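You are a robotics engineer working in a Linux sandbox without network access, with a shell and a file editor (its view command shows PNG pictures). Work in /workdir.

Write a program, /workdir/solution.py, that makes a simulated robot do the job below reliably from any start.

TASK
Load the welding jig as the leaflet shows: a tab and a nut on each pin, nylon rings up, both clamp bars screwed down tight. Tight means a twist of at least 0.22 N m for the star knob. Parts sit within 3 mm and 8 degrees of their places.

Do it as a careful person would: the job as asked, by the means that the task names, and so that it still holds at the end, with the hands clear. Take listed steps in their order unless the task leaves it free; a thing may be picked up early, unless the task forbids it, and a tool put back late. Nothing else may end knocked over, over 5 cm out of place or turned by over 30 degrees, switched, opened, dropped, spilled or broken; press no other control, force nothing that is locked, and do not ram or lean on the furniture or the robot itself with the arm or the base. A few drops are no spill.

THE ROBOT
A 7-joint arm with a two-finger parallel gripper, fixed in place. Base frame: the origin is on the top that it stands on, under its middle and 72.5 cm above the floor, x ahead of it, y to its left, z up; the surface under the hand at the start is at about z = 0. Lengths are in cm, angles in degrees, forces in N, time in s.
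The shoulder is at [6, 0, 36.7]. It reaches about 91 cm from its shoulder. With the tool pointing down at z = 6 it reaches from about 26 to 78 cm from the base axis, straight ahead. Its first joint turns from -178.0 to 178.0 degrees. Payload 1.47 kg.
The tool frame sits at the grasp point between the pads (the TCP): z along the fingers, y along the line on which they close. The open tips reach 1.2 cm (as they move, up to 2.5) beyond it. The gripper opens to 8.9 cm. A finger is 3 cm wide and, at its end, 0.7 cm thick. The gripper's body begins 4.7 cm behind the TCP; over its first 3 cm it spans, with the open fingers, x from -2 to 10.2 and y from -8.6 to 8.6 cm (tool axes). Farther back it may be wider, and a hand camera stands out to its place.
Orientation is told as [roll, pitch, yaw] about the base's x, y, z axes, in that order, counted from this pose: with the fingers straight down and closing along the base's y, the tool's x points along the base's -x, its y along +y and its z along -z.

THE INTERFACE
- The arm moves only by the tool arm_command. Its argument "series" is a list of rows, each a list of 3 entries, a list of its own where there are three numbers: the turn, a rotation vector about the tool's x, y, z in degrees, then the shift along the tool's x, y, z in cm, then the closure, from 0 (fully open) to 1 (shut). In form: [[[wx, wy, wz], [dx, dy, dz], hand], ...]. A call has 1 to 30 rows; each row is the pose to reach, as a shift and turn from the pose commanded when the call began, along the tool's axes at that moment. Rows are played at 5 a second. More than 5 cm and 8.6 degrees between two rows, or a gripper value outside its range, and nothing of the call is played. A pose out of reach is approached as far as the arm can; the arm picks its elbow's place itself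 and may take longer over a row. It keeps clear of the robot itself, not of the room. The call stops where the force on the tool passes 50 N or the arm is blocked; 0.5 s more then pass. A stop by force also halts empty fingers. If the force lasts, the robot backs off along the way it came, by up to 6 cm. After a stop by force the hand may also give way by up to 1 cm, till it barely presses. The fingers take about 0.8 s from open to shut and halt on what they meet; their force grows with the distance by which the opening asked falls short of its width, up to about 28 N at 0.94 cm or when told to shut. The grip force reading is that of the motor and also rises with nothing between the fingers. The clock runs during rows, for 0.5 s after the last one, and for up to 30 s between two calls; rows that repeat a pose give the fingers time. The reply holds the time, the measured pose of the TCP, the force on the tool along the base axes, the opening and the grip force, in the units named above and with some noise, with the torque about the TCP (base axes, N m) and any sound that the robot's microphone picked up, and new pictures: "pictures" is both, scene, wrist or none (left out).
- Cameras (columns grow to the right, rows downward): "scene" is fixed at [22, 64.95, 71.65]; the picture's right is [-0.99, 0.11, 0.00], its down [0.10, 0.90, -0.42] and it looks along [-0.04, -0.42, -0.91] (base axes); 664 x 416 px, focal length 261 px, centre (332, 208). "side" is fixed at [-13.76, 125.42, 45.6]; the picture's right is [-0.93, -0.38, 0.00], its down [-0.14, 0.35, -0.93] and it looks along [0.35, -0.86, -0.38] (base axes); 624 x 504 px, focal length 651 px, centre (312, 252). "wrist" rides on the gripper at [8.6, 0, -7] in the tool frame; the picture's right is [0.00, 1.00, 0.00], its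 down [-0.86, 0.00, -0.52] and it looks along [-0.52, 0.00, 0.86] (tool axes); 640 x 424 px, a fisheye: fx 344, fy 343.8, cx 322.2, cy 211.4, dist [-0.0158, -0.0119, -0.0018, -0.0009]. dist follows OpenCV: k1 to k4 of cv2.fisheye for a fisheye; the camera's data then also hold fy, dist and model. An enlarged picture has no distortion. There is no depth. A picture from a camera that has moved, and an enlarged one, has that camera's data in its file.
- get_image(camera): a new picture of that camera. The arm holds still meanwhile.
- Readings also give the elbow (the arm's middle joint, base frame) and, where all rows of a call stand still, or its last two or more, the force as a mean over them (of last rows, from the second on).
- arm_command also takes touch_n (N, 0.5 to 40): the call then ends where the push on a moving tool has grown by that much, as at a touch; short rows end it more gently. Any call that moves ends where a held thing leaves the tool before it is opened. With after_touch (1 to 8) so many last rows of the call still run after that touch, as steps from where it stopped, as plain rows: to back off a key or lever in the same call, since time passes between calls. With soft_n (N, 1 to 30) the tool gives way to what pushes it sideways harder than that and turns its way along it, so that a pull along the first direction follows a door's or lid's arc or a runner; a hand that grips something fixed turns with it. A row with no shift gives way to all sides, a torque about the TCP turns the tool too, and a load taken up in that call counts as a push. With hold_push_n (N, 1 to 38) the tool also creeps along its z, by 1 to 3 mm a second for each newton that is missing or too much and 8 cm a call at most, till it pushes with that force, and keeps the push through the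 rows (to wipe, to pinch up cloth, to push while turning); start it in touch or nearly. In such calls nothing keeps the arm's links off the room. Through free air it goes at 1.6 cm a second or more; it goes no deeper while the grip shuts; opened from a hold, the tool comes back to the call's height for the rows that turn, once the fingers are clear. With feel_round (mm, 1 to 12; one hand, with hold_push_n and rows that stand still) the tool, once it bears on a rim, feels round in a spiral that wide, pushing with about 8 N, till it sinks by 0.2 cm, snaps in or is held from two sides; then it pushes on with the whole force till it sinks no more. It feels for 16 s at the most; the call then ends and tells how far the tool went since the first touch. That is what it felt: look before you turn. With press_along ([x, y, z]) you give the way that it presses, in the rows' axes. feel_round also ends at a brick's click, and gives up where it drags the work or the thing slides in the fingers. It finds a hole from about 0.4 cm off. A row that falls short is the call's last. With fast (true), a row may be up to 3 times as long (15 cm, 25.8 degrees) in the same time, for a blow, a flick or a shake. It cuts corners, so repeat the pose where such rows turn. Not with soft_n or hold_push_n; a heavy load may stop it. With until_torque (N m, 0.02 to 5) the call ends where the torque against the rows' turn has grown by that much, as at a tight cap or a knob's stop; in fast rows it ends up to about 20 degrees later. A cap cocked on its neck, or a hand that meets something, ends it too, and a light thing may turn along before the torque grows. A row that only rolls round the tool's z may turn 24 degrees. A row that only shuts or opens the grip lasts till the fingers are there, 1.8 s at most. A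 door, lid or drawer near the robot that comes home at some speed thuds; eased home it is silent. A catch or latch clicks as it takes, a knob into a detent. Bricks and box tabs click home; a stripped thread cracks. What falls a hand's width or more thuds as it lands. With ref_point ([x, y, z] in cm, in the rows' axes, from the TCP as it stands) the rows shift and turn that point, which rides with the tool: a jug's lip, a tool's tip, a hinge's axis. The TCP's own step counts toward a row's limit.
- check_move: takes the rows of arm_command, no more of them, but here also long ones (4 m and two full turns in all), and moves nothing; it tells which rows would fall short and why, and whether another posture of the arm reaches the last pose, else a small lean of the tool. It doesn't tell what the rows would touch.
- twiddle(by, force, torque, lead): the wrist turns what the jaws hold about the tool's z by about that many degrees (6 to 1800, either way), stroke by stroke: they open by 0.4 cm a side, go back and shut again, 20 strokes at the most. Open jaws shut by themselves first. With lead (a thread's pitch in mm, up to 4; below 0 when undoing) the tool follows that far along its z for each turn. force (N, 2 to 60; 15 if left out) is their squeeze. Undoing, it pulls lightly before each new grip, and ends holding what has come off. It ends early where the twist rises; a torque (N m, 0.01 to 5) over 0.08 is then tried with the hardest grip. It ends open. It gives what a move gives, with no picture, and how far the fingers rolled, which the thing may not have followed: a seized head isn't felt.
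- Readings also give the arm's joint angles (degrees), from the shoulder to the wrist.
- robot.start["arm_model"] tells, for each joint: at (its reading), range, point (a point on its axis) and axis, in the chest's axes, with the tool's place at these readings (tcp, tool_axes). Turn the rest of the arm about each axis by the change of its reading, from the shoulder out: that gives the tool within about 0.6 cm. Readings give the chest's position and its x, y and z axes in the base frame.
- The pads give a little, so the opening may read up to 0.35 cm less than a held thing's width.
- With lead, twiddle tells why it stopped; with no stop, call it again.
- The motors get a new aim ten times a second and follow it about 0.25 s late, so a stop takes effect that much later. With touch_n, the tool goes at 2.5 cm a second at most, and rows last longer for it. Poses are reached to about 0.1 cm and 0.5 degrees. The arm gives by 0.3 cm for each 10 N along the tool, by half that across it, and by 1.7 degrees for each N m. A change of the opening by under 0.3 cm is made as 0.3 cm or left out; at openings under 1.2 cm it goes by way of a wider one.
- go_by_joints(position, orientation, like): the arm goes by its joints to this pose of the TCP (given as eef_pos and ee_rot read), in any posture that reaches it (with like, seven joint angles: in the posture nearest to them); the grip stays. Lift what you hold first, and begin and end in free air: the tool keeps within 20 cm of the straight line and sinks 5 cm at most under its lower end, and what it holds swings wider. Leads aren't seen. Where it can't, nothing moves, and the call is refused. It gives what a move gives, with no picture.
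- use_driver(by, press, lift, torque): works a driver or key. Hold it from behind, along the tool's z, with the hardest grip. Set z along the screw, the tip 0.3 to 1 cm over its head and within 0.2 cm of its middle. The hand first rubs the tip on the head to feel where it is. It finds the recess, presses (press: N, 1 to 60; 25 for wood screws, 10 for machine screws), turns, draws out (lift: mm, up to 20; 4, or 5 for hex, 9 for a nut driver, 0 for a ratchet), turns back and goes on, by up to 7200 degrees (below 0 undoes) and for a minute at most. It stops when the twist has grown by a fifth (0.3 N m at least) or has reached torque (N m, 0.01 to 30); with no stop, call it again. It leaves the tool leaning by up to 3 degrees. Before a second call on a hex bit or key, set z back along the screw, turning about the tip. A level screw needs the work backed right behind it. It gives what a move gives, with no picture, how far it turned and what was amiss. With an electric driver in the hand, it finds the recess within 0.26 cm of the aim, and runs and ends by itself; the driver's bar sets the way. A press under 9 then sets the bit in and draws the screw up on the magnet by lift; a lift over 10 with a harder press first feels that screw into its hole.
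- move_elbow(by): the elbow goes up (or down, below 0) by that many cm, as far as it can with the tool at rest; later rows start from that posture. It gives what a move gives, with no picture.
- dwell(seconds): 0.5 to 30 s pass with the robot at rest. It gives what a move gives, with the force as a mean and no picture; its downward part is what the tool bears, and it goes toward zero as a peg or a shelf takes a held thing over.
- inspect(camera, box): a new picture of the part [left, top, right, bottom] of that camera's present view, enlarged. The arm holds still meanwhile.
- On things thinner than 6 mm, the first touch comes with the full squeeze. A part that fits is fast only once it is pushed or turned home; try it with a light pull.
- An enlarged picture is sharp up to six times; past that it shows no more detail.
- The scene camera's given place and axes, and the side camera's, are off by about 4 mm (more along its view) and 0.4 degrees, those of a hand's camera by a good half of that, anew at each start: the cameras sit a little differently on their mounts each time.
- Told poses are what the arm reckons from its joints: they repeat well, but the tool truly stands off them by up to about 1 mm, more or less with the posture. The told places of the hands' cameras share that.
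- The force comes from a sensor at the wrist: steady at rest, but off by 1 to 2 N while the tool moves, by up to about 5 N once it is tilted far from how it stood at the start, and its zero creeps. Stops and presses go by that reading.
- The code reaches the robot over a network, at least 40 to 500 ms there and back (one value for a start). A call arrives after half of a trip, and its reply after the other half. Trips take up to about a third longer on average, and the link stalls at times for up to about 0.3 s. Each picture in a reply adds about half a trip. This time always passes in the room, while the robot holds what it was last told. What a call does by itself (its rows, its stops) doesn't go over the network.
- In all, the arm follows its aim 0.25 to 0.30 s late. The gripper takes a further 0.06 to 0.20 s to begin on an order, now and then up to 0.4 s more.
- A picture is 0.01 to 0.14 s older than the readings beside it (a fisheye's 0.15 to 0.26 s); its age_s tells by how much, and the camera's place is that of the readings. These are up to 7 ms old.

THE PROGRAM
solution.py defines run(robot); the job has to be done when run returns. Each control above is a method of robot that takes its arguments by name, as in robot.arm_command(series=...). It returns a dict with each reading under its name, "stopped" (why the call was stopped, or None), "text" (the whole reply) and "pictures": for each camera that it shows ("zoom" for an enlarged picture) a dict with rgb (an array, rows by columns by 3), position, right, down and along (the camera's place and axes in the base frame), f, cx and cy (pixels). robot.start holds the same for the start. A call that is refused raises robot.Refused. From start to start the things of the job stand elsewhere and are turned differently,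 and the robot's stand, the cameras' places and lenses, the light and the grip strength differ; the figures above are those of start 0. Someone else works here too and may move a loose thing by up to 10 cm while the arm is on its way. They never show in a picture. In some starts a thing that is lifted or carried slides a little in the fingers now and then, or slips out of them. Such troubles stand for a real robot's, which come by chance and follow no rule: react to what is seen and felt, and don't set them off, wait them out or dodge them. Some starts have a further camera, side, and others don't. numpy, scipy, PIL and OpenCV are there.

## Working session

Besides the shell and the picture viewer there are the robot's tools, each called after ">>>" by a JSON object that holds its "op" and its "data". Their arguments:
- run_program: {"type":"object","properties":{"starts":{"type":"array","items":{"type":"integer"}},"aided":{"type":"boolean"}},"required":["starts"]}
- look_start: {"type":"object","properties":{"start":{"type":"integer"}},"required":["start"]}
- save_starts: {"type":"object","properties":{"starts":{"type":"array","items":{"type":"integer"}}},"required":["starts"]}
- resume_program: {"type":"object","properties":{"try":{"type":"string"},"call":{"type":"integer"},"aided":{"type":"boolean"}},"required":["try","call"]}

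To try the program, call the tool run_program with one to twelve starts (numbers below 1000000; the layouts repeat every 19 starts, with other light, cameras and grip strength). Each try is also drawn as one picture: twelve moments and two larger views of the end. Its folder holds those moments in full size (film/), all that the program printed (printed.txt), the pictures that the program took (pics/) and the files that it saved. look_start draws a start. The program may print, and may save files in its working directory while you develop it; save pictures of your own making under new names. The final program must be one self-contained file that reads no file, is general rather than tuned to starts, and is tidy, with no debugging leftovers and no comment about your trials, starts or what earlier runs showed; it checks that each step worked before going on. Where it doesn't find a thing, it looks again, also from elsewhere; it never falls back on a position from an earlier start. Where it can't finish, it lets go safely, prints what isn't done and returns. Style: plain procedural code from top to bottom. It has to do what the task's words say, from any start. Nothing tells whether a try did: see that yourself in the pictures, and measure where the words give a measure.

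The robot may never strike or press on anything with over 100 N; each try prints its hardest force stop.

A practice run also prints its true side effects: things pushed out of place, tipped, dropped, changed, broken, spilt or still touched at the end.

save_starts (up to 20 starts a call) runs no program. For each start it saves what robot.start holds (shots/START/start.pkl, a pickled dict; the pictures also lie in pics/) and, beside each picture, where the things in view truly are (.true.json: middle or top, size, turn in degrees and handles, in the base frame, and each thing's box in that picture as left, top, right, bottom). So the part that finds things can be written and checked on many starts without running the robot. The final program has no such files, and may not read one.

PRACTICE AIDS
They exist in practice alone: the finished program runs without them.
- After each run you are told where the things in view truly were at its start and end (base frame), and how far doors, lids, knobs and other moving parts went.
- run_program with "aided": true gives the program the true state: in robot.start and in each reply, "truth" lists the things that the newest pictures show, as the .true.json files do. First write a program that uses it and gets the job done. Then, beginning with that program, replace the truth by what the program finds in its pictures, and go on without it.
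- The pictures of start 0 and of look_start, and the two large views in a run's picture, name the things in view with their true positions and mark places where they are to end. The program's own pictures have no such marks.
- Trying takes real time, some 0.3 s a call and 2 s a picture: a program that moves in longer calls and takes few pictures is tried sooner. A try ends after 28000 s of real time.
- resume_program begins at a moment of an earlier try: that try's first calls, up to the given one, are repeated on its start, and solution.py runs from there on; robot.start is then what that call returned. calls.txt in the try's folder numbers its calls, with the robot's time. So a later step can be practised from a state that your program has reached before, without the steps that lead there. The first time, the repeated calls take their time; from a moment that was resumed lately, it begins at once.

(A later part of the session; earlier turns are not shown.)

```bash
cd /workdir && cat src/60_arm* src/70_move* src/75_jig*
```

```text
# ---------------------------------------------------------------- reach and clearance

def arm_pose(model, joints):
    """Tool pose at these joint angles, with a point on each joint's axis and the axes."""
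    turns = Rotation.from_rotvec(model["axis"] * (joints - model["at"])[:, None], degrees=True).as_matrix()
    T, points, axes = np.eye(4), [], []
    for turn, point, axis in zip(turns, model["point"], model["axis"]):
        points.append(T[:3, :3] @ point + T[:3, 3])
        axes.append(T[:3, :3] @ axis)
        step = np.eye(4)
        step[:3, :3], step[:3, 3] = turn, point - turn @ point
        T = T @ step
    return T @ model["tool"], np.array(points), np.array(axes)


def read_arm_model(start):
    told, chest = start["arm_model"], np.array(start["chest position"])
    tool = pose(np.array(told["tcp"]) + chest)
    tool[:3, :3] = Rotation.from_matrix(np.array(told["tool_axes"]).T).as_matrix()
    return {"at": np.array(told["at"]), "range": np.array(told["range"]), "tool": tool,
            "point": np.array(told["point"]) + chest, "axis": unit(np.array(told["axis"]))}


def twist_of(tool):
    """Where the camera points, counted from straight away from the first joint."""
    wrist = apply(tool, (0, 0, -WRIST_LENGTH))
    return wrap(bearing(tool[:3, 1]) + 90 - bearing(wrist - SHOULDER))


def posture(job, tool):
    """Joint angles with the elbow straight up that reach the pose with some reserve, or None."""
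    model = job["model"]
    joints = np.array([bearing(apply(tool, (0, 0, -WRIST_LENGTH)) - SHOULDER), 25, 0, 120, 0, 35, -twist_of(tool)])
    used = [0, 1, 3, 4, 5, 6]
    for _ in range(30):
        now, points, axes = arm_pose(model, joints)
        miss = np.r_[tool[:3, 3] - now[:3, 3], 20 * np.radians(turn_of(tool @ inverse(now)))]
        if norm(miss) < 0.15:
            inside = (joints > model["range"][:, 0] + JOINT_RESERVE) & (joints < model["range"][:, 1] - JOINT_RESERVE)
            return joints if inside.all() else None
        slope = np.hstack([np.cross(axes, now[:3, 3] - points), 20 * axes])[used].T
        step = np.degrees(np.linalg.solve(slope.T @ slope + 2 * np.eye(6), slope.T @ miss))
        joints[used] += step * min(1, 25 / np.abs(step).max())
    return None


def strain(job, tool):
    """A cost for poses so near the robot that the elbow folds fully, where the arm moves less truly."""
    joints = posture(job, tool)
    return 100 if joints is None else 3 * max(0, joints[3] - EASY_FOLD)


def box_points(xs, ys, zs, step):
    ticks = [np.linspace(low, high, int(np.ceil(abs(high - low) / step)) + 1) for low, high in (xs, ys, zs)]
    return np.stack(np.meshgrid(*ticks), -1).reshape(-1, 3)


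@functools.lru_cache(maxsize=64)
def hand_points(width):
    """Points that fill the fingers, the gripper and its camera, in the tool frame."""
    tip, inner = finger_reach(width), width / 2
    finger = np.vstack([box_points((-1.5, 1.5), (inner, inner + 0.7), (tip - 2.2, tip), 0.75),
                        box_points((-1.2, 1.2), (inner + 1.35, inner + 1.35), (tip - 3.7, tip - 1.3), 0.8),
                        box_points((-1.6, 1.6), (inner, inner + 1.9), (tip - 5.2, tip - 3.8), 1.6),
                        box_points((-1, 1), (inner + 3, max(6.3, inner + 4.2)), (tip - 7.5, tip - 5.8), 2)])
    return np.vstack([finger, finger * (1, -1, 1), box_points((-2.2, 2.2), (-6, 6), (-8, -4.7), 3),
                      box_points((-3.8, 3.8), (-5.5, 5.5), (-17, -11), 4), box_points((-5.6, -5.6), (-2, 2), (-13, -8), 3),
                      box_points((7.4, 10.6), (-2.2, 2.2), (-11, -6.3), 2.4), box_points((-4, 4), (-4, 4), (-29, -21), 4)])


def obstacle(planes, margin, own=False):
    return {"planes": planes, "margin": margin, "own": own}


def robot_body():
    """The robot's own foot, slab, column and mast."""
    pieces = [(polygon(12, 12), 0, 7, 0.4), (rectangle(-14.5, 14, -14, 21), 7, 10, 0.5),
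              (polygon(7, 12, 6, 0), 10, 44, 1.0), (polygon(6, 8, -8, 15), 10, 130, 2.0)]
    return [obstacle(solid(outline, bottom, top), margin, own=True) for outline, bottom, top, margin in pieces]


def clearance(points, obstacles):
    """Least distance of the points from the obstacles, beyond the margin that each needs."""
    least = np.inf
    middle = points.mean(0)
    radius = norm(points - middle).max()
    for thing in obstacles:
        planes = thing["planes"]
        if (planes[:, :3] @ middle - planes[:, 3]).max() - radius - thing["margin"] < least:
            least = min(least, (points @ planes[:, :3].T - planes[:, 3]).max(1).min() - thing["margin"])
    return least


def surroundings(job, without=None):
    """Everything that the hand has to keep clear of."""
    things = job["fixed"] + [obstacle(np.array([(0, 0, 1.0, 0)]), 0.05)]
    if job["jig"] is not None:
        things = things + [obstacle(moved_solid(job["jig"], planes), 0.05) for planes in JIG["solids"]]
    for part in job["parts"]:
        if part is not without and part is not job["held"]:
            things = things + [obstacle(planes, 0.05 if part["seated"] else 0.25) for planes in solids_of(part)]
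    return things


def solids_of(part):
    return [moved_solid(part["T"], planes) for planes in SHAPES[part["kind"]]["solids"]]


def part_points(kind, T):
    return apply(T, SHAPES[kind]["edges"][::3, :3])


def room_at(job, tool, widths, obstacles):
    """Clearance of the hand and the forearm at this pose; far below zero where the arm can't get there."""
    room = min(clearance(apply(tool, hand_points(round(width, 1))), obstacles) for width in widths)
    if room < 0:
        return room
    joints = posture(job, tool)
    if joints is None:
        return -10.0
    points = arm_pose(job["model"], joints)[1]
    forearm = np.linspace(points[3], points[5], 8)
    return min(room, clearance(forearm, [thing for thing in obstacles if not thing["own"]]) - FOREARM_RADIUS)


# ---------------------------------------------------------------- moving the arm

def take_reading(job, reply, planned=None):
    """Note a reply. The commanded pose is the planned one, or where the tool is if it fell short of that."""
    tool = pose(reply["eef_pos"])
    tool[:3, :3] = Rotation.from_euler("xyz", reply["ee_rot"], degrees=True).as_matrix() @ TOOL_DOWN
    job.update(reply=reply, tool=tool, width=reply["width"], commanded=tool)
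    if planned is not None and not reply["stopped"] and is_near(planned, tool, 0.35, 1.5):
        job["commanded"] = between(planned, tool, 0.25)
    return reply


def is_near(first, second, distance, angle):
    return norm(first[:3, 3] - second[:3, 3]) <= distance and norm(turn_of(inverse(first) @ second)) <= angle


def between(first, second, share):
    step = inverse(first) @ second
    return first @ pose(share * step[:3, 3], share * turn_of(step))


def stepped(start, waypoints, stride):
    """Poses through the waypoints, at most a stride and 8 degrees apart."""
    poses = []
    for goal in waypoints:
        step = inverse(start) @ goal
        count = int(max(1, np.ceil(norm(step[:3, 3]) / stride), np.ceil(norm(turn_of(step)) / 8)))
        poses += [between(start, goal, (i + 1) / count) for i in range(count)]
        start = goal
    return poses


def rows_for(start, poses, opening):
    """Rows for the arm; a turn is counted on past half a circle."""
    rows, turn = [], np.zeros(3)
    for T in poses:
        step = inverse(start) @ T
        short = turn_of(step)
        turn = min((short, short - 360 * unit(short)), key=lambda option: norm(option - turn))
        rows.append([turn.tolist(), step[:3, 3].tolist(), float(np.clip(1 - opening / FULL_OPENING, 0, 1))])
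    return rows


def follow(job, waypoints, stride=4.5, **options):
    """Move through the waypoints. True if the tool got to the last one without a stop."""
    poses = stepped(job["commanded"], waypoints, stride)
    if "touch_n" not in options:
        poses.append(poses[-1])
    while poses:
        start = job["commanded"]
        count = next((i for i, T in enumerate(poses[:30]) if not is_near(start, T, np.inf, 160)), min(30, len(poses)))
        reply = job["robot"].arm_command(series=rows_for(start, poses[:count], job["opening"]), **options)
        take_reading(job, reply, poses[count - 1])
        if reply["stopped"] or not is_near(poses[count - 1], job["tool"], 0.8, 3):
            return False
        poses = poses[count:] and stepped(job["commanded"], poses[count:], stride + 0.3)
    return True


def home_in(job, tool, heights):
    """Come down on a pose in stages, each time making up for what the arm missed. Returns the last sideways miss."""
    for height in heights:
        follow(job, [raised(tool, height)], 0.5)
        job["commanded"] = job["tool"]
    return norm((job["tool"] - tool)[:2, 3])


def set_opening(job, opening):
    """Open or shut the fingers with the arm at rest."""
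    job["opening"] = opening
    here = job["commanded"]
    take_reading(job, job["robot"].arm_command(series=rows_for(here, [here] * 3, opening)), here)


def opinion(job, waypoints):
    """What the robot says about following the waypoints from where it is."""
    poses = waypoints[:-1][::-(-len(waypoints) // 28)] + waypoints[-1:]
    try:
        return job["robot"].check_move(series=rows_for(job["commanded"], poses, job["opening"]))["text"]
    except job["robot"].Refused:
        return "would fall short"


def in_reach(job, waypoints):
    return "fall short" not in opinion(job, waypoints)


def attainable(job, tool):
    """Close to its own body, only the robot can tell whether any posture reaches a pose."""
    return norm((tool[:3, 3] - SHOULDER)[:2]) > 32 or "no clear posture" not in opinion(job, [tool])


def route(start, goal, height, bow):
    """Up to the height, across (straight, or bowed round the first joint) and down to the goal."""
    def described(tool):
        azimuth = bearing(tool[:3, 1]) + 90
        outward = bearing(apply(tool, (0, 0, -WRIST_LENGTH)) - SHOULDER)
        slant = turn_of(inverse(hand_pose((0, 0, 0), azimuth)) @ tool)
        return np.r_[tool[:2, 3], bearing(tool[:3, 3] - SHOULDER), norm((tool[:3, 3] - SHOULDER)[:2]),
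                     outward + twist_of(tool), max(height, tool[2, 3]), slant]

    first, last = described(start), described(goal)
    count = int(np.ceil(max(norm(last[:2] - first[:2]) / 3.5, abs(last[4] - first[4]) / 7.5, norm(last[6:] - first[6:]) / 7.5, 1)))
    across = []
    for now in np.linspace(first, last, count + 1):
        xy = (1 - bow) * now[:2] + bow * (SHOULDER + now[3] * heading(now[2]))[:2]
        across.append(hand_pose((*xy, now[5]), now[4]) @ pose(turn=now[6:]))
    return stepped(start, across[:1], 3)[:-1], across, stepped(across[-1], [goal], 3)


def route_room(job, up, across, down, obstacles):
    other = hand_points(round(job["opening"], 1)) if job["held"] is None else part_points(job["held"]["kind"], job["grip"])
    points = np.vstack([hand_points(round(job["width"], 1)), other])
    rooms = [clearance(apply(T, points), obstacles) for T in up + down + across[:1] + across[-1:]]
    return min(rooms + [clearance(apply(T, points), obstacles) - TRAVEL_MARGIN for T in across[1:-1]])


def travel(job, goal, onward=()):
    """Take the lowest clear route to the goal, from which the arm can follow the onward poses. True if it got there."""
    obstacles, onward = surroundings(job), stepped(goal, onward, 2)
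    if is_near(job["commanded"], goal, 1.0, 8) and in_reach(job, [goal] + onward):
        return follow(job, [goal])
    for attempt in range(2):
        lowest = min(job["commanded"][2, 3], goal[2, 3])
        for height in [lowest] + [h for h in (7, 9, 11, 13, 16, 20, 26, 34) if h > lowest]:
            for bow in (0, 1, -0.7):
                up, across, down = route(job["commanded"], goal, height, bow)
                if route_room(job, up, across, down, obstacles) >= 0 and in_reach(job, up + across + down + onward):
                    return follow(job, up + across[:1] + across + across[-1:] + down, 4.5 if job["held"] is None else 2.5)
        if attempt or not straighten_arm(job):
            break
    return False


def joint_steps(postures, step):
    """Postures along straight lines in joint space, with no joint turning by more than the step."""
    return [now for first, second in zip(postures, postures[1:])
            for now in np.linspace(first, second, int(np.ceil(np.abs(second - first).max() / step)) + 1)[1:]]


def straighten_arm(job):
    """Rise, and bring elbow and wrist back to their plain posture. True if that worked."""
    outward = np.clip(bearing(job["tool"][:3, 3] - SHOULDER), -100, 100)
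    high = hand_pose((*(SHOULDER + 42 * heading(outward))[:2], SAFE_HEIGHT + 3), outward)
    follow(job, sum(route(job["commanded"], high, high[2, 3], 1), []), 2.5)
    now, plain = np.array(job["reply"]["joint angles"]), posture(job, high)
    if np.abs(now - plain).max() < 15:
        return True

    # With joints 2 and 6 at zero, the joints on either side of them can trade their turns without a swing.
    stretched = np.array([outward, 0, 0, 130, 0, 0, 0])
    ways = [[now, plain]]
    for order in itertools.permutations((1, 3, 5)):
        ways.append([np.where(np.isin(range(7), order[:done]), stretched, now) for done in range(4)] + [stretched, plain])
    obstacles = surroundings(job)

    def room(way):
        tools = [arm_pose(job["model"], joints)[0] for joints in joint_steps(way, 5)]
        return min(clearance(apply(tool, hand_points(FULL_OPENING)), obstacles) for tool in tools)

    rooms = [min(room(way), 6) for way in ways]
    if max(rooms) < 0:
        return False
    for joints in joint_steps(ways[np.argmax(rooms)], 40):
        tool = arm_pose(job["model"], joints)[0]
        angles = Rotation.from_matrix(tool[:3, :3] @ TOOL_DOWN).as_euler("xyz", degrees=True)
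        try:
            reply = job["robot"].go_by_joints(position=tool[:3, 3].tolist(), orientation=angles.tolist(), like=joints.tolist())
        except job["robot"].Refused:
            continue
        if take_reading(job, reply)["stopped"]:
            return False
    return is_near(high, job["tool"], 2, 5)


def photograph(job, point=None, radius=None):
    """A picture from the hand camera; given a point and a radius, that part enlarged."""
    robot = job["robot"]
    if point is None:
        picture = robot.get_image(camera="wrist")["pictures"]["wrist"]
    else:
        lens = dict(job["lens"], T=job["tool"] @ job["mount"])
        height, width = lens["rgb"].shape[:2]
        half = int(np.clip(radius * pixels_per_cm(lens, point), 50, height / 2))
        x, y = np.clip(project(lens, point), half, (width - half, height - half)).astype(int).tolist()
        picture = robot.inspect(camera="wrist", box=[x - half, y - half, x + half, y + half])["pictures"]["zoom"]
    view = make_view(picture)
    view["T"] = view["told"] @ job["mount error"]
    view["blocks"] = finger_solids(job["tool"], job["width"])
    return view


def with_blocks(job, view, without=None):
    """The view, told about all known things that may hide a part."""
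    edge_field(view)
    return dict(view, blocks=view["blocks"] + [thing["planes"] for thing in surroundings(job, without)])


def look_at(job, target, distance, lowest=0.0, twists=(0, 35, -35, 70, -70, 110, -110, 150, -150), slanted=False):
    """Put the camera at this distance from the target, looking down on it (straight or slanted) as reach and room allow."""
    obstacles = surroundings(job)
    outward = bearing(target - SHOULDER)
    for tilt, twist in itertools.product((3, 45, -9, 21, 57, 67) if slanted else (21, 33, 45, 3, 57, -9, 67), twists):
        tool = hand_pose((0, 0, 0), outward + twist, tilt)
        sight = tool[:3, :3] @ job["mount"][:3, :3] @ unit(np.array([0, -0.15, 1]))
        tool[:3, 3] = target - distance * sight - apply(tool, job["mount"][:3, 3])
        tool[2, 3] = max(tool[2, 3], lowest)
        if room_at(job, tool, [job["opening"]], obstacles) > TRAVEL_MARGIN and travel(job, tool):
            return True
    return False


# ---------------------------------------------------------------- the jig and the hand camera

def fit_rough_jig(view, rough):
    """The jig's pose near a rough one, whichever way round it stands, and the quality of the fit."""
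    starts = [rough @ flat(0, 0, 0, flip + yaw) for flip in (0, 180) for yaw in np.arange(-15, 16, 1.5)]
    likely = search(view, JIG, starts, grid((1, 0, 0), (0, 1, 0), 3.5, 0.25), 0.2, keep=6)
    return max((fit([view], JIG, T, [1, 1, 0.4, 0, 0, 3], 0.6) for T in likely), key=lambda entry: entry[1])


def find_jig(job):
    """Spot the jig in the scene camera, else by a sweep of the hand camera, and confirm it from above."""
    for angle in (None, 0, 40, 80, 120, -40, -80, -120):
        if angle is None:
            view = make_view(job["robot"].start["pictures"]["scene"])
        elif look_at(job, 48 * heading(angle), 42, SAFE_HEIGHT):
            view = photograph(job)
        else:
            continue
        score, rough = spot_jig(view)
        if score > 0.1 and look_at(job, rough[:3, 3], 40, SAFE_HEIGHT):
            jig, quality = fit_rough_jig(photograph(job, rough[:3, 3], 22), rough)
            if quality > 0.45:
                job["jig"] = flat(*jig[:2, 3], 0, bearing(jig[:3, 0]))
                return True
    return False


def find_leaflet(job):
    """Find the leaflet behind the jig, and keep clear of it and of what is behind it. True if it was found."""
    jig = job["jig"]
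    for x, y in ((0, 4), (0, 16), (-14, 16), (14, 16), (0, -8)):
        if not look_at(job, apply(jig, (x, y, 0)), 40, SAFE_HEIGHT):
            continue
        T, quality = fit_leaflet(photograph(job), jig)
        if quality > 0.45:
            job["leaflet"] = flat(*T[:2, 3], 0, bearing(T[:3, 0]))
            steeper = np.vstack([solid(rectangle(-21.5, 21.5, 0, 20), 0, 27.2), (0, -0.88, 0.475, 0)])
            wall = np.array([(0, -1.0, 0, -apply(inverse(jig) @ job["leaflet"], (0, 24, 0))[1])])
            job["fixed"] += [obstacle(moved_solid(job["leaflet"], steeper), 0.35), obstacle(moved_solid(jig, wall), 0)]
            return True
    return False


def calibrate(job):
    """Look at the jig closely from several sides; settle its pose and how the camera sits on the hand."""
    jig, matches = job["jig"], []
    for twist, x in ((-130, -7), (-45, 7), (45, -7), (130, 7)):
        target = apply(jig, (x, 0, PAD_TOP))
        if not look_at(job, target, 19, twists=[twist]):
            continue
        view = photograph(job, target, 9)
        likely = search(view, JIG, [jig], grid((1, 0, 0), (0, 1, 0), 1.5, 0.08), 0.08)[0]
        seen, quality = fit([view], JIG, likely, [0.5, 0.5, 0.5, 0.5, 0.5, 1], 0.3)
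        if quality > 0.45:
            matches.append((view, *match_edges(view, JIG, seen, 3)))
    if len(matches) < 2:
        return False

    def misses(v):
        error = pose(v[3:6], v[6:])
        return edge_misses([(dict(view, T=view["told"] @ error), *rest) for view, *rest in matches], jig @ flat(v[0], v[1], 0, v[2]))

    values, weights = np.zeros(9), 0.03 * np.concatenate([match[4] for match in matches])
    for scale in (60, 20, 8, 5):
        values = solve(misses, weights, values, [1, 1, 2] + [0.25] * 6, scale)
    job["jig"], job["mount error"] = jig @ flat(values[0], values[1], 0, values[2]), pose(values[3:6], values[6:])
    return np.median(np.abs(misses(values))) < 4
```

```bash
cd /workdir && cat src/78_survey* src/80_plan*
```

```text
# ---------------------------------------------------------------- keeping track of the parts

def missing(job, kind):
    return NEEDED[kind] - sum(part["kind"] == kind for part in job["parts"])


def over_jig(job, T):
    x, y, _ = apply(inverse(job["jig"]), T[:3, 3])
    return abs(x) < PLATE[0] and PLATE[1] < y < PLATE[2]


def candidates(job, view, kind, ways):
    """Poses beside the jig at which this picture seems to show a part that isn't known yet, the best first."""
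    eye = view["T"][:3, 3]
    places = [place for way in ways for place in likely_places(view, kind, way, eye, min(40, 1.1 * eye[2]))]
    for score, T in sorted(places, key=lambda place: -place[0])[:40]:
        known = with_blocks(job, view)
        if over_jig(job, T) or hidden(T[None, :3, 3], eye, known["blocks"], -0.2)[0] or not has_colour_of(view, kind, T):
            continue
        T, quality = fit([known], SHAPES[kind], T, [0.5, 0.5, 0, 0, 0, 8], 0.3)
        if score + quality > (0.9 if len(ways) == 1 else 0.7):
            yield T


def look_again(job, part):
    """Refine a loose part's pose from an enlarged picture. False if it isn't there."""
    kind, T = part["kind"], part["T"]
    view = with_blocks(job, photograph(job, T[:3, 3], norm(HALF_SIZE[kind]) + 1.5), part)
    turns = np.arange(-30, 30, 5) if SYMMETRY[kind] == 60 else np.arange(-12, 13, 1.5)
    T, quality = fit_part(view, kind, [nudged(T, np.r_[0, 0, 0, 0, 0, turn], np.eye(3)) for turn in turns], 1.1)
    good = quality > min(GOOD_FIT, 0.7 * part.get("quality", 1))
    if good:
        part["T"] = T
    return good


def note_parts(job, view):
    """Add the missing parts that this picture shows, lying as they were laid out, to the known ones."""
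    for kind in NEEDED:
        way = raised(RESTS[kind][0], RISER_TOP if kind == "tab" else 0)
        for T in itertools.islice(candidates(job, view, kind, [way]), missing(job, kind) and missing(job, kind) + 2):
            part = {"kind": kind, "T": T, "seated": False}
            if missing(job, kind) and look_again(job, part):
                job["parts"].append(part)


def fade_known(job, view):
    """The view with the edges of all known things faded, so that what is new stands out."""
    view = with_blocks(job, view)
    known = np.zeros(view["rgb"].shape[:2], np.float32)
    things = [(JIG_OUTLINE, job["jig"]), (BOARD, job["board"])] + [(SHAPES[part["kind"]], part["T"]) for part in job["parts"]]
    for shape, T in things:
        radius = round(0.13 * pixels_per_cm(view, T[:3, 3]))
        for pixel in project(view, apply(T, seen_edges(view, shape, T)[:, :3])):
            cv2.circle(known, np.round(pixel).astype(int).tolist(), radius, 1, -1)
    novelty = 1 - 0.7 * known
    return dict(view, novelty=novelty, field=view["field"] * novelty[..., None])


def could_lie(job, kind, T, slack):
    """True if a part at this pose would touch something without being inside it, and is no known or false one."""
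    taken = [part["T"] for part in job["parts"] if part["kind"] == kind] + job["false finds"]
    gap = clearance(apply(T, SHAPES[kind]["edges"][::2, :3]), [dict(thing, margin=0) for thing in surroundings(job)])
    return abs(gap) < slack and not any(is_near(T, other, 1.4, 180) for other in taken)


def locate(job, kind, views, centre, extent):
    """Fits of a part that lies in any way near the centre, as (quality, pose), the best first."""
    fits, each = [], max(3, round(60 / extent ** 1.3))
    for any_lean in (False, True):
        starts = []
        for T in likely_poses(views, kind, centre, extent, any_lean)[:600]:
            if len(starts) < 30 and sum(is_near(T, other, 1.5, 180) for other in starts) < each and could_lie(job, kind, T, 1.3):
                starts.append(T)
        for start in starts:
            T, quality = fit(views, SHAPES[kind], start, [0.5, 0.5, 0.5, 12, 12, 12], 0.4)
            if could_lie(job, kind, T, 0.5) and sum(has_colour_of(view, kind, T) for view in views) > len(views) / 2:
                fits.append((quality, T))
        if any(quality > 0.68 for quality, _ in fits):
            break
    return sorted(fits, key=lambda entry: -entry[0])


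def views_round(job, centre, extent):
    """Pictures of a spot from three sides."""
    views = []
    for twists in ((0, 20, -20), (110, 80, 50, 30), (-110, -80, -50, -30)):
        if look_at(job, centre, 14 + 1.2 * extent, 10, twists, slanted=True):
            views.append(fade_known(job, photograph(job, centre, extent + 2)))
    return views


def settled(kind, T):
    """A measured pose made exactly level, and put on the surface under it, where it nearly is."""
    for axis in (T[:3, 2], T[:3, 1]):
        if abs(axis[2]) > 0.99:
            T = nudged(T, np.r_[0, 0, 0, np.degrees(np.cross(axis, (0, 0, np.sign(axis[2]))))], np.eye(3))
    underside = apply(T, SHAPES[kind]["edges"][:, :3])[:, 2].min()
    gap = min(np.array([0, BOARD_TOP, PLATE_TOP, RISER_TOP, PAD_TOP, PAD_TOP + 0.6]) - underside, key=abs)
    return raised(T, gap) if abs(gap) < 0.25 else T


def search_spot(job, kind, centre, extent):
    """Look at a spot from three sides for a part that may lie in any way. True if one was found and noted."""
    centre, views = np.r_[centre[:2], 2.0], []
    for twists in ((0, 20, -20), (110, 80, 50, 30), (-110, -80, -50, -30)):
        if look_at(job, centre, 16 + extent, 12, twists, slanted=True):
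            views.append(fade_known(job, photograph(job, centre, extent + 4)))
    T, quality = locate(job, kind, views, centre, extent) if len(views) > 1 else (None, 0)
    if quality > FAIR_FIT:
        job["parts"].append({"kind": kind, "T": settled(kind, T), "seated": False, "quality": quality})
    return quality > FAIR_FIT


def seek_part(job, kind, near):
    """Look for a missing part: round where it was last, then over the bench and the jig. True if it was found."""
    job["opening"] = FULL_OPENING
    if search_spot(job, kind, near, 11):
        return True
    spots = [apply(job["jig"], (x, y, 0)) for x in (0, -20, 20, -38, 38, 52) for y in (-14, 14)]
    ways, tried = RESTS[kind] + [raised(RESTS[kind][0], RISER_TOP)], []
    for spot in sorted(spots, key=lambda spot: norm(spot - near)):
        if not look_at(job, spot, 32, 12):
            continue
        for T in list(itertools.islice(candidates(job, photograph(job), kind, ways), 2)):
            if all(norm((T - other)[:2, 3]) > 2 for other in tried):
                tried.append(T)
                if search_spot(job, kind, T[:3, 3], 3):
                    return True
    return any(search_spot(job, kind, apply(job["jig"], (x, 0, 0)), 7) for x in (-12, 0, 12))


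def place_board(tabs):
    """The board's pose from the tabs that lie on it."""
    turn = flat(0, 0, 0, bearing(sum(heading(2 * bearing(T[:3, 0])) for T in tabs)) / 2)
    spots = apply(inverse(turn), [T[:3, 3] for T in tabs])
    return turn @ flat(*(spots.min(0) + spots.max(0))[:2] / 2)


def survey(job):
    """From high above, find the parts, the board and the cartons. True if the board was found."""
    jig, views = job["jig"], []
    for x, y in ((0, 4), (30, 10), (-30, 10), (0, 16), (30, -10), (-30, -10), (48, 4), (0, -14), (-14, 16), (14, 16)):
        if len(views) >= 3 and not any(missing(job, kind) for kind in NEEDED):
            break
        if look_at(job, apply(jig, (x, y, 0)), 40, SAFE_HEIGHT):
            views.append(photograph(job))
            note_parts(job, views[-1])
    tabs = [part["T"] for part in job["parts"] if part["kind"] == "tab"]
    if len(tabs) < 3:
        return False
    job["board"] = place_board(tabs)
    job["fixed"] += [obstacle(moved_solid(job["board"], planes), 0.05) for planes in BOARD["solids"]]
    job["fixed"] += [obstacle(planes, 0.9) for planes in find_cartons(views, jig, tabs)]
    standing = [part["T"][:3, 3] for part in job["parts"]] + [apply(job["leaflet"], (x, 0, 0)) for x in (-21, 21)]
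    job["bench"] = solid(hull_of(standing + [apply(jig, (x, -14, 0)) for x in (-17, 17)]), -1, 9)
    return True


# ---------------------------------------------------------------- planning grasps

def off_upright(kind, T):
    """How far a part leans; tabs and bars are the same either way up."""
    return min(lean_of(T), 180 - lean_of(T)) if SYMMETRY[kind] == 180 else lean_of(T)


def closing_ways(kind, T):
    """The directions in which the fingers can close on a part: (direction, width, extra cost)."""
    sizes, axes = 2 * np.array(HALF_SIZE[kind]), T[:3, :3]
    if kind == "knob":
        ways = [(axes @ heading(bearing(axes[2]) + turn), sizes[0], 0) for turn in range(0, 180, 15)]
    elif kind == "nut":
        ways = [(axes @ heading(turn + 30 * i), sizes[i], 35 * (1 - i)) for turn in (0, 60, 120) for i in (0, 1)]
        ways.append((axes[:, 2], sizes[2], 0))
    else:
        ways = [(axes[:, i], sizes[i], 0) for i in range(3) if sizes[i] < FULL_OPENING]
    return [way for way in ways if abs(way[0][2]) < 0.72]


def grasp_pose(point, azimuth, width, depth, tilt=0, roll=0):
    """The tool's pose that has the point on its pads and the leading corner of the fingers this deep below it."""
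    sine, cosine = abs(np.sin(np.radians(tilt))), np.cos(np.radians(tilt))
    inset = min(1.5, max(depth, 0.3) / (2 * sine + 1e-9))
    on_pads = (np.sign(tilt) * (inset - 1.5), 0, finger_reach(width) - (depth - inset * sine) / cosine)
    return hand_pose(point, azimuth, tilt, roll) @ pose(-np.array(on_pads))


def grasps(job, kind, T):
    """Ways to take a part, the plainest first. Fingers that close askew or rolled turn the part as they meet it."""
    middle = apply(T, (0, 0, GRASP_HEIGHT[kind]))
    outward, twist_now = bearing(middle - SHOULDER), twist_of(job["commanded"])
    ways = []
    for (direction, width, extra), side in itertools.product(closing_ways(kind, T), (-90, 90)):
        azimuth = bearing(direction) + side
        slope = np.sign(side) * -np.degrees(np.arcsin(direction[2]))
        along, length = heading(azimuth), 1.2
        if SYMMETRY[kind] == 180:
            axis = np.abs(along @ T[:3, :3]).argmax()
            along, length = T[:3, axis], HALF_SIZE[kind][axis]
        twist = wrap(azimuth - outward)
        for tilt in TILTS:
            cost = extra + abs(tilt) + abs(slope) + 0.06 * (abs(twist) + abs(twist - twist_now))
            if off_upright(kind, T) > 25:
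                cost += 4 * max(6, best_set_down(kind, inverse(hand_pose(middle, azimuth, tilt, slope)) @ T)[1])
            rolls = {*ROLLS[kind], -round(slope)} if abs(slope) < 30 else ROLLS[kind]
            for skew, roll, offset, depth in itertools.product(SKEWS[kind], rolls, OFFSETS[kind], DEPTHS[kind]):
                if abs(offset) < length - 0.4:
                    total = cost + 3 * abs(skew) + 5 * abs(roll) + 15 * abs(offset) + 20 * (DEPTHS[kind][0] - depth)
                    ways.append((total, middle + offset * along, azimuth, width, depth, tilt, slope, skew, roll))
    for cost, point, azimuth, width, depth, tilt, slope, skew, roll in sorted(ways, key=lambda way: way[0]):
        spread = width + (0.3 if kind == "nut" and skew else 3.2 * abs(np.tan(np.radians(skew))))
        yield {"tool": grasp_pose(point, azimuth + skew, width, depth, tilt, slope + roll), "cost": cost, "width": width,
               "grip": inverse(grasp_pose(point, azimuth, width, depth, tilt, slope)) @ T, "square": abs(roll) < 4,
               "spread": spread + 2 * HALF_SIZE[kind][2] * abs(np.sin(np.radians(roll)))}


def way_in(job, tool, widths, obstacles):
    """A pose above the grasp from which the hand can go straight in, or None."""
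    if room_at(job, tool, widths, obstacles) < 0:
        return None
    back = -tool[:3, 2] / max(0.75, -tool[2, 2])
    for direction in (np.array([0, 0, 1]), back)[::1 if lean_of(tool) > 158 else -1]:
        if all(room_at(job, pose(share * LIFT * direction) @ tool, widths, obstacles) >= 0 for share in (1, 0.6, 0.3)):
            return pose(LIFT * direction) @ tool
    return None


def way_out(job, kind, T, grasp, obstacles):
    """Waypoints that bring the grasped part into free air, if need be from under something; or None."""
    tool, points = grasp["tool"], part_points(kind, T)
    tight = min(0, clearance(points, obstacles)) - 0.03
    rise = (grasp["hover"] - tool)[:3, 3]
    slides = [distance * heading(bearing(tool[:3, 1]) + turn) + (0, 0, 0.1) for distance in (1, 3, 5) for turn in (90, -90, 0, 180)]
    for slide, lift in [(0 * rise, rise), (0 * rise, np.array([0, 0, LIFT]))] + [(slide, rise) for slide in slides]:
        shifts = np.vstack([np.linspace(0 * slide, slide, 4)[1:], np.linspace(slide, slide + lift, 9)[1:]])
        if (all(clearance(points + shift, obstacles) >= tight for shift in shifts) and clearance(points + shifts[-1], obstacles) >= 0
                and all(room_at(job, pose(shift) @ tool, [grasp["width"]], obstacles) >= 0 for shift in shifts[[2, 4, -1]])):
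            return [pose(slide) @ tool, pose(slide + lift) @ tool]
    return None


def seating_height(kind):
    """How far above its seat a part is held to be clear of the pin or stud."""
    top = PIN_TOP if kind in ("tab", "nut") else STUD_TOP
    return top + HALF_SIZE[kind][2] - SEAT_HEIGHT[kind]


def plan_seating(job, kind, grip, width, seat, obstacles, start):
    """The way round in which a part with this grip can best be put on its seat, or None."""
    upright = np.eye(4) if lean_of(start @ grip) < 90 or SYMMETRY[kind] != 180 else pose(turn=(180, 0, 0))
    options = []
    for yaw in range(0, 360, 20 if kind == "knob" else SYMMETRY[kind]):
        T = seat @ flat(0, 0, 0, yaw) @ upright
        tool = T @ inverse(grip)
        twist = twist_of(tool)
        options.append((0.1 * (abs(twist - twist_of(start)) + abs(twist)) + strain(job, tool), yaw, T, tool))
    for _, _, T, tool in sorted(options):
        if (room_at(job, tool, (width, width + 0.7), obstacles) >= 0
                and room_at(job, raised(tool, seating_height(kind) + 2), [width + 0.7], obstacles) >= 0):
            return T
    return None


def best_set_down(kind, grip):
    """The tilt and roll of the hand that bring a held part nearest to upright, and the lean that is left."""
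    tilt, roll = np.radians(SET_DOWN_TURNS).T
    upright = np.column_stack([np.sin(tilt) * np.cos(roll), -np.sin(roll), -np.cos(tilt) * np.cos(roll)]) @ grip[:3, 2]
    leans = np.degrees(np.arccos(np.clip(np.abs(upright) if SYMMETRY[kind] == 180 else upright, -1, 1)))
    return SET_DOWN_TURNS[leans.argmin()], leans.min()


def plan_grasp(job, part, seat, limit=HOPELESS_COST):
    """The best clear grasp that costs less than the limit, counting what it takes to seat the part; or None."""
    kind, T = part["kind"], part["T"]
    obstacles = surroundings(job, part)
    best = None
    for grasp in grasps(job, kind, T):
        tool = grasp["tool"]
        if grasp["cost"] >= limit:
            break
        if any(is_near(tool, other, 0.7, 7) for other in part.get("failed", [])):
            continue
        for spare in (1.6, 0.8):
            grasp["opening"] = grasp["spread"] + spare
            grasp["hover"] = way_in(job, tool, (grasp["opening"], grasp["width"]), obstacles)
            if grasp["hover"] is not None:
                break
        grasp["exit"] = None if grasp["hover"] is None else way_out(job, kind, T, grasp, obstacles)
        if grasp["exit"] is None:
            continue
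        goal = plan_seating(job, kind, grasp["grip"], grasp["width"], seat, obstacles, tool) if grasp["square"] else None
        grasp["direct"] = goal is not None
        grasp["cost"] += 0.5 * strain(job, tool) + (strain(job, goal @ inverse(grasp["grip"])) if grasp["direct"] else REGRASP_COST)
        if grasp["cost"] < limit and attainable(job, tool) and attainable(job, grasp["hover"]):
            best, limit = grasp, grasp["cost"]
    return best


def free_places(job, seat):
    """Tool poses that stand the held part on free spots of the bench, the roomy and near ones first."""
    kind, grip, obstacles = job["held"]["kind"], job["grip"], surroundings(job)
    widths = (job["width"], job["width"] + 1.5)
    things = [thing for thing in obstacles if len(thing["planes"]) > 1]
    turns = best_set_down(kind, grip)[0]
    spots = [spot for spot in job["jig"][:3, 3] + grid(job["jig"][:3, 0], job["jig"][:3, 1], 45, 2.5)
             if (job["bench"][:, :3] @ spot < job["bench"][:, 3]).all() and 27 < norm((spot - SHOULDER)[:2]) < 64]
    space = [clearance(spot + np.array([(0, 0, 0.5), (0, 0, 8)]), things) - HALF_SIZE[kind][1] for spot in spots]
    cost = [norm(spot - job["tool"][:3, 3]) + norm(spot - seat[:3, 3]) - 12 * min(room, 6) for spot, room in zip(spots, space)]
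    for spot in [spots[i] for i in np.argsort(cost) if space[i] > 1.5]:
        for twist in (0, 45, -45, 90, -90):
            tool = hand_pose((0, 0, 0), bearing(spot - SHOULDER) + twist, *turns)
            points = np.vstack([part_points(kind, tool @ grip)] + [apply(tool, hand_points(round(width, 1))) for width in widths])
            tool[:3, 3] = spot - (*(tool @ grip)[:2, 3], points[:, 2].min())
            if (clearance(part_points(kind, tool @ grip), things) >= 1.5
                    and room_at(job, raised(tool, 0.2), widths, obstacles) >= 0
                    and room_at(job, raised(tool, LIFT), widths, obstacles) >= 0):
                yield tool


def plan_set_down(job, seat):
    """A tool pose that puts the held part on the bench, if possible where it can be taken to its seat; or None."""
    part, grip = job["held"], job["grip"]
    places = list(itertools.islice(free_places(job, seat), 12))
    for tool in places if best_set_down(part["kind"], grip)[1] < 30 else []:
        T = tool @ grip
        lying = {"kind": part["kind"], "T": flat(*T[:2, 3], 0, bearing(T[:3, 0])) @ RESTS[part["kind"]][0]}
        if (plan_grasp(job, lying, seat, 50) or {}).get("direct"):
            return tool
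    return places[0] if places else None
```

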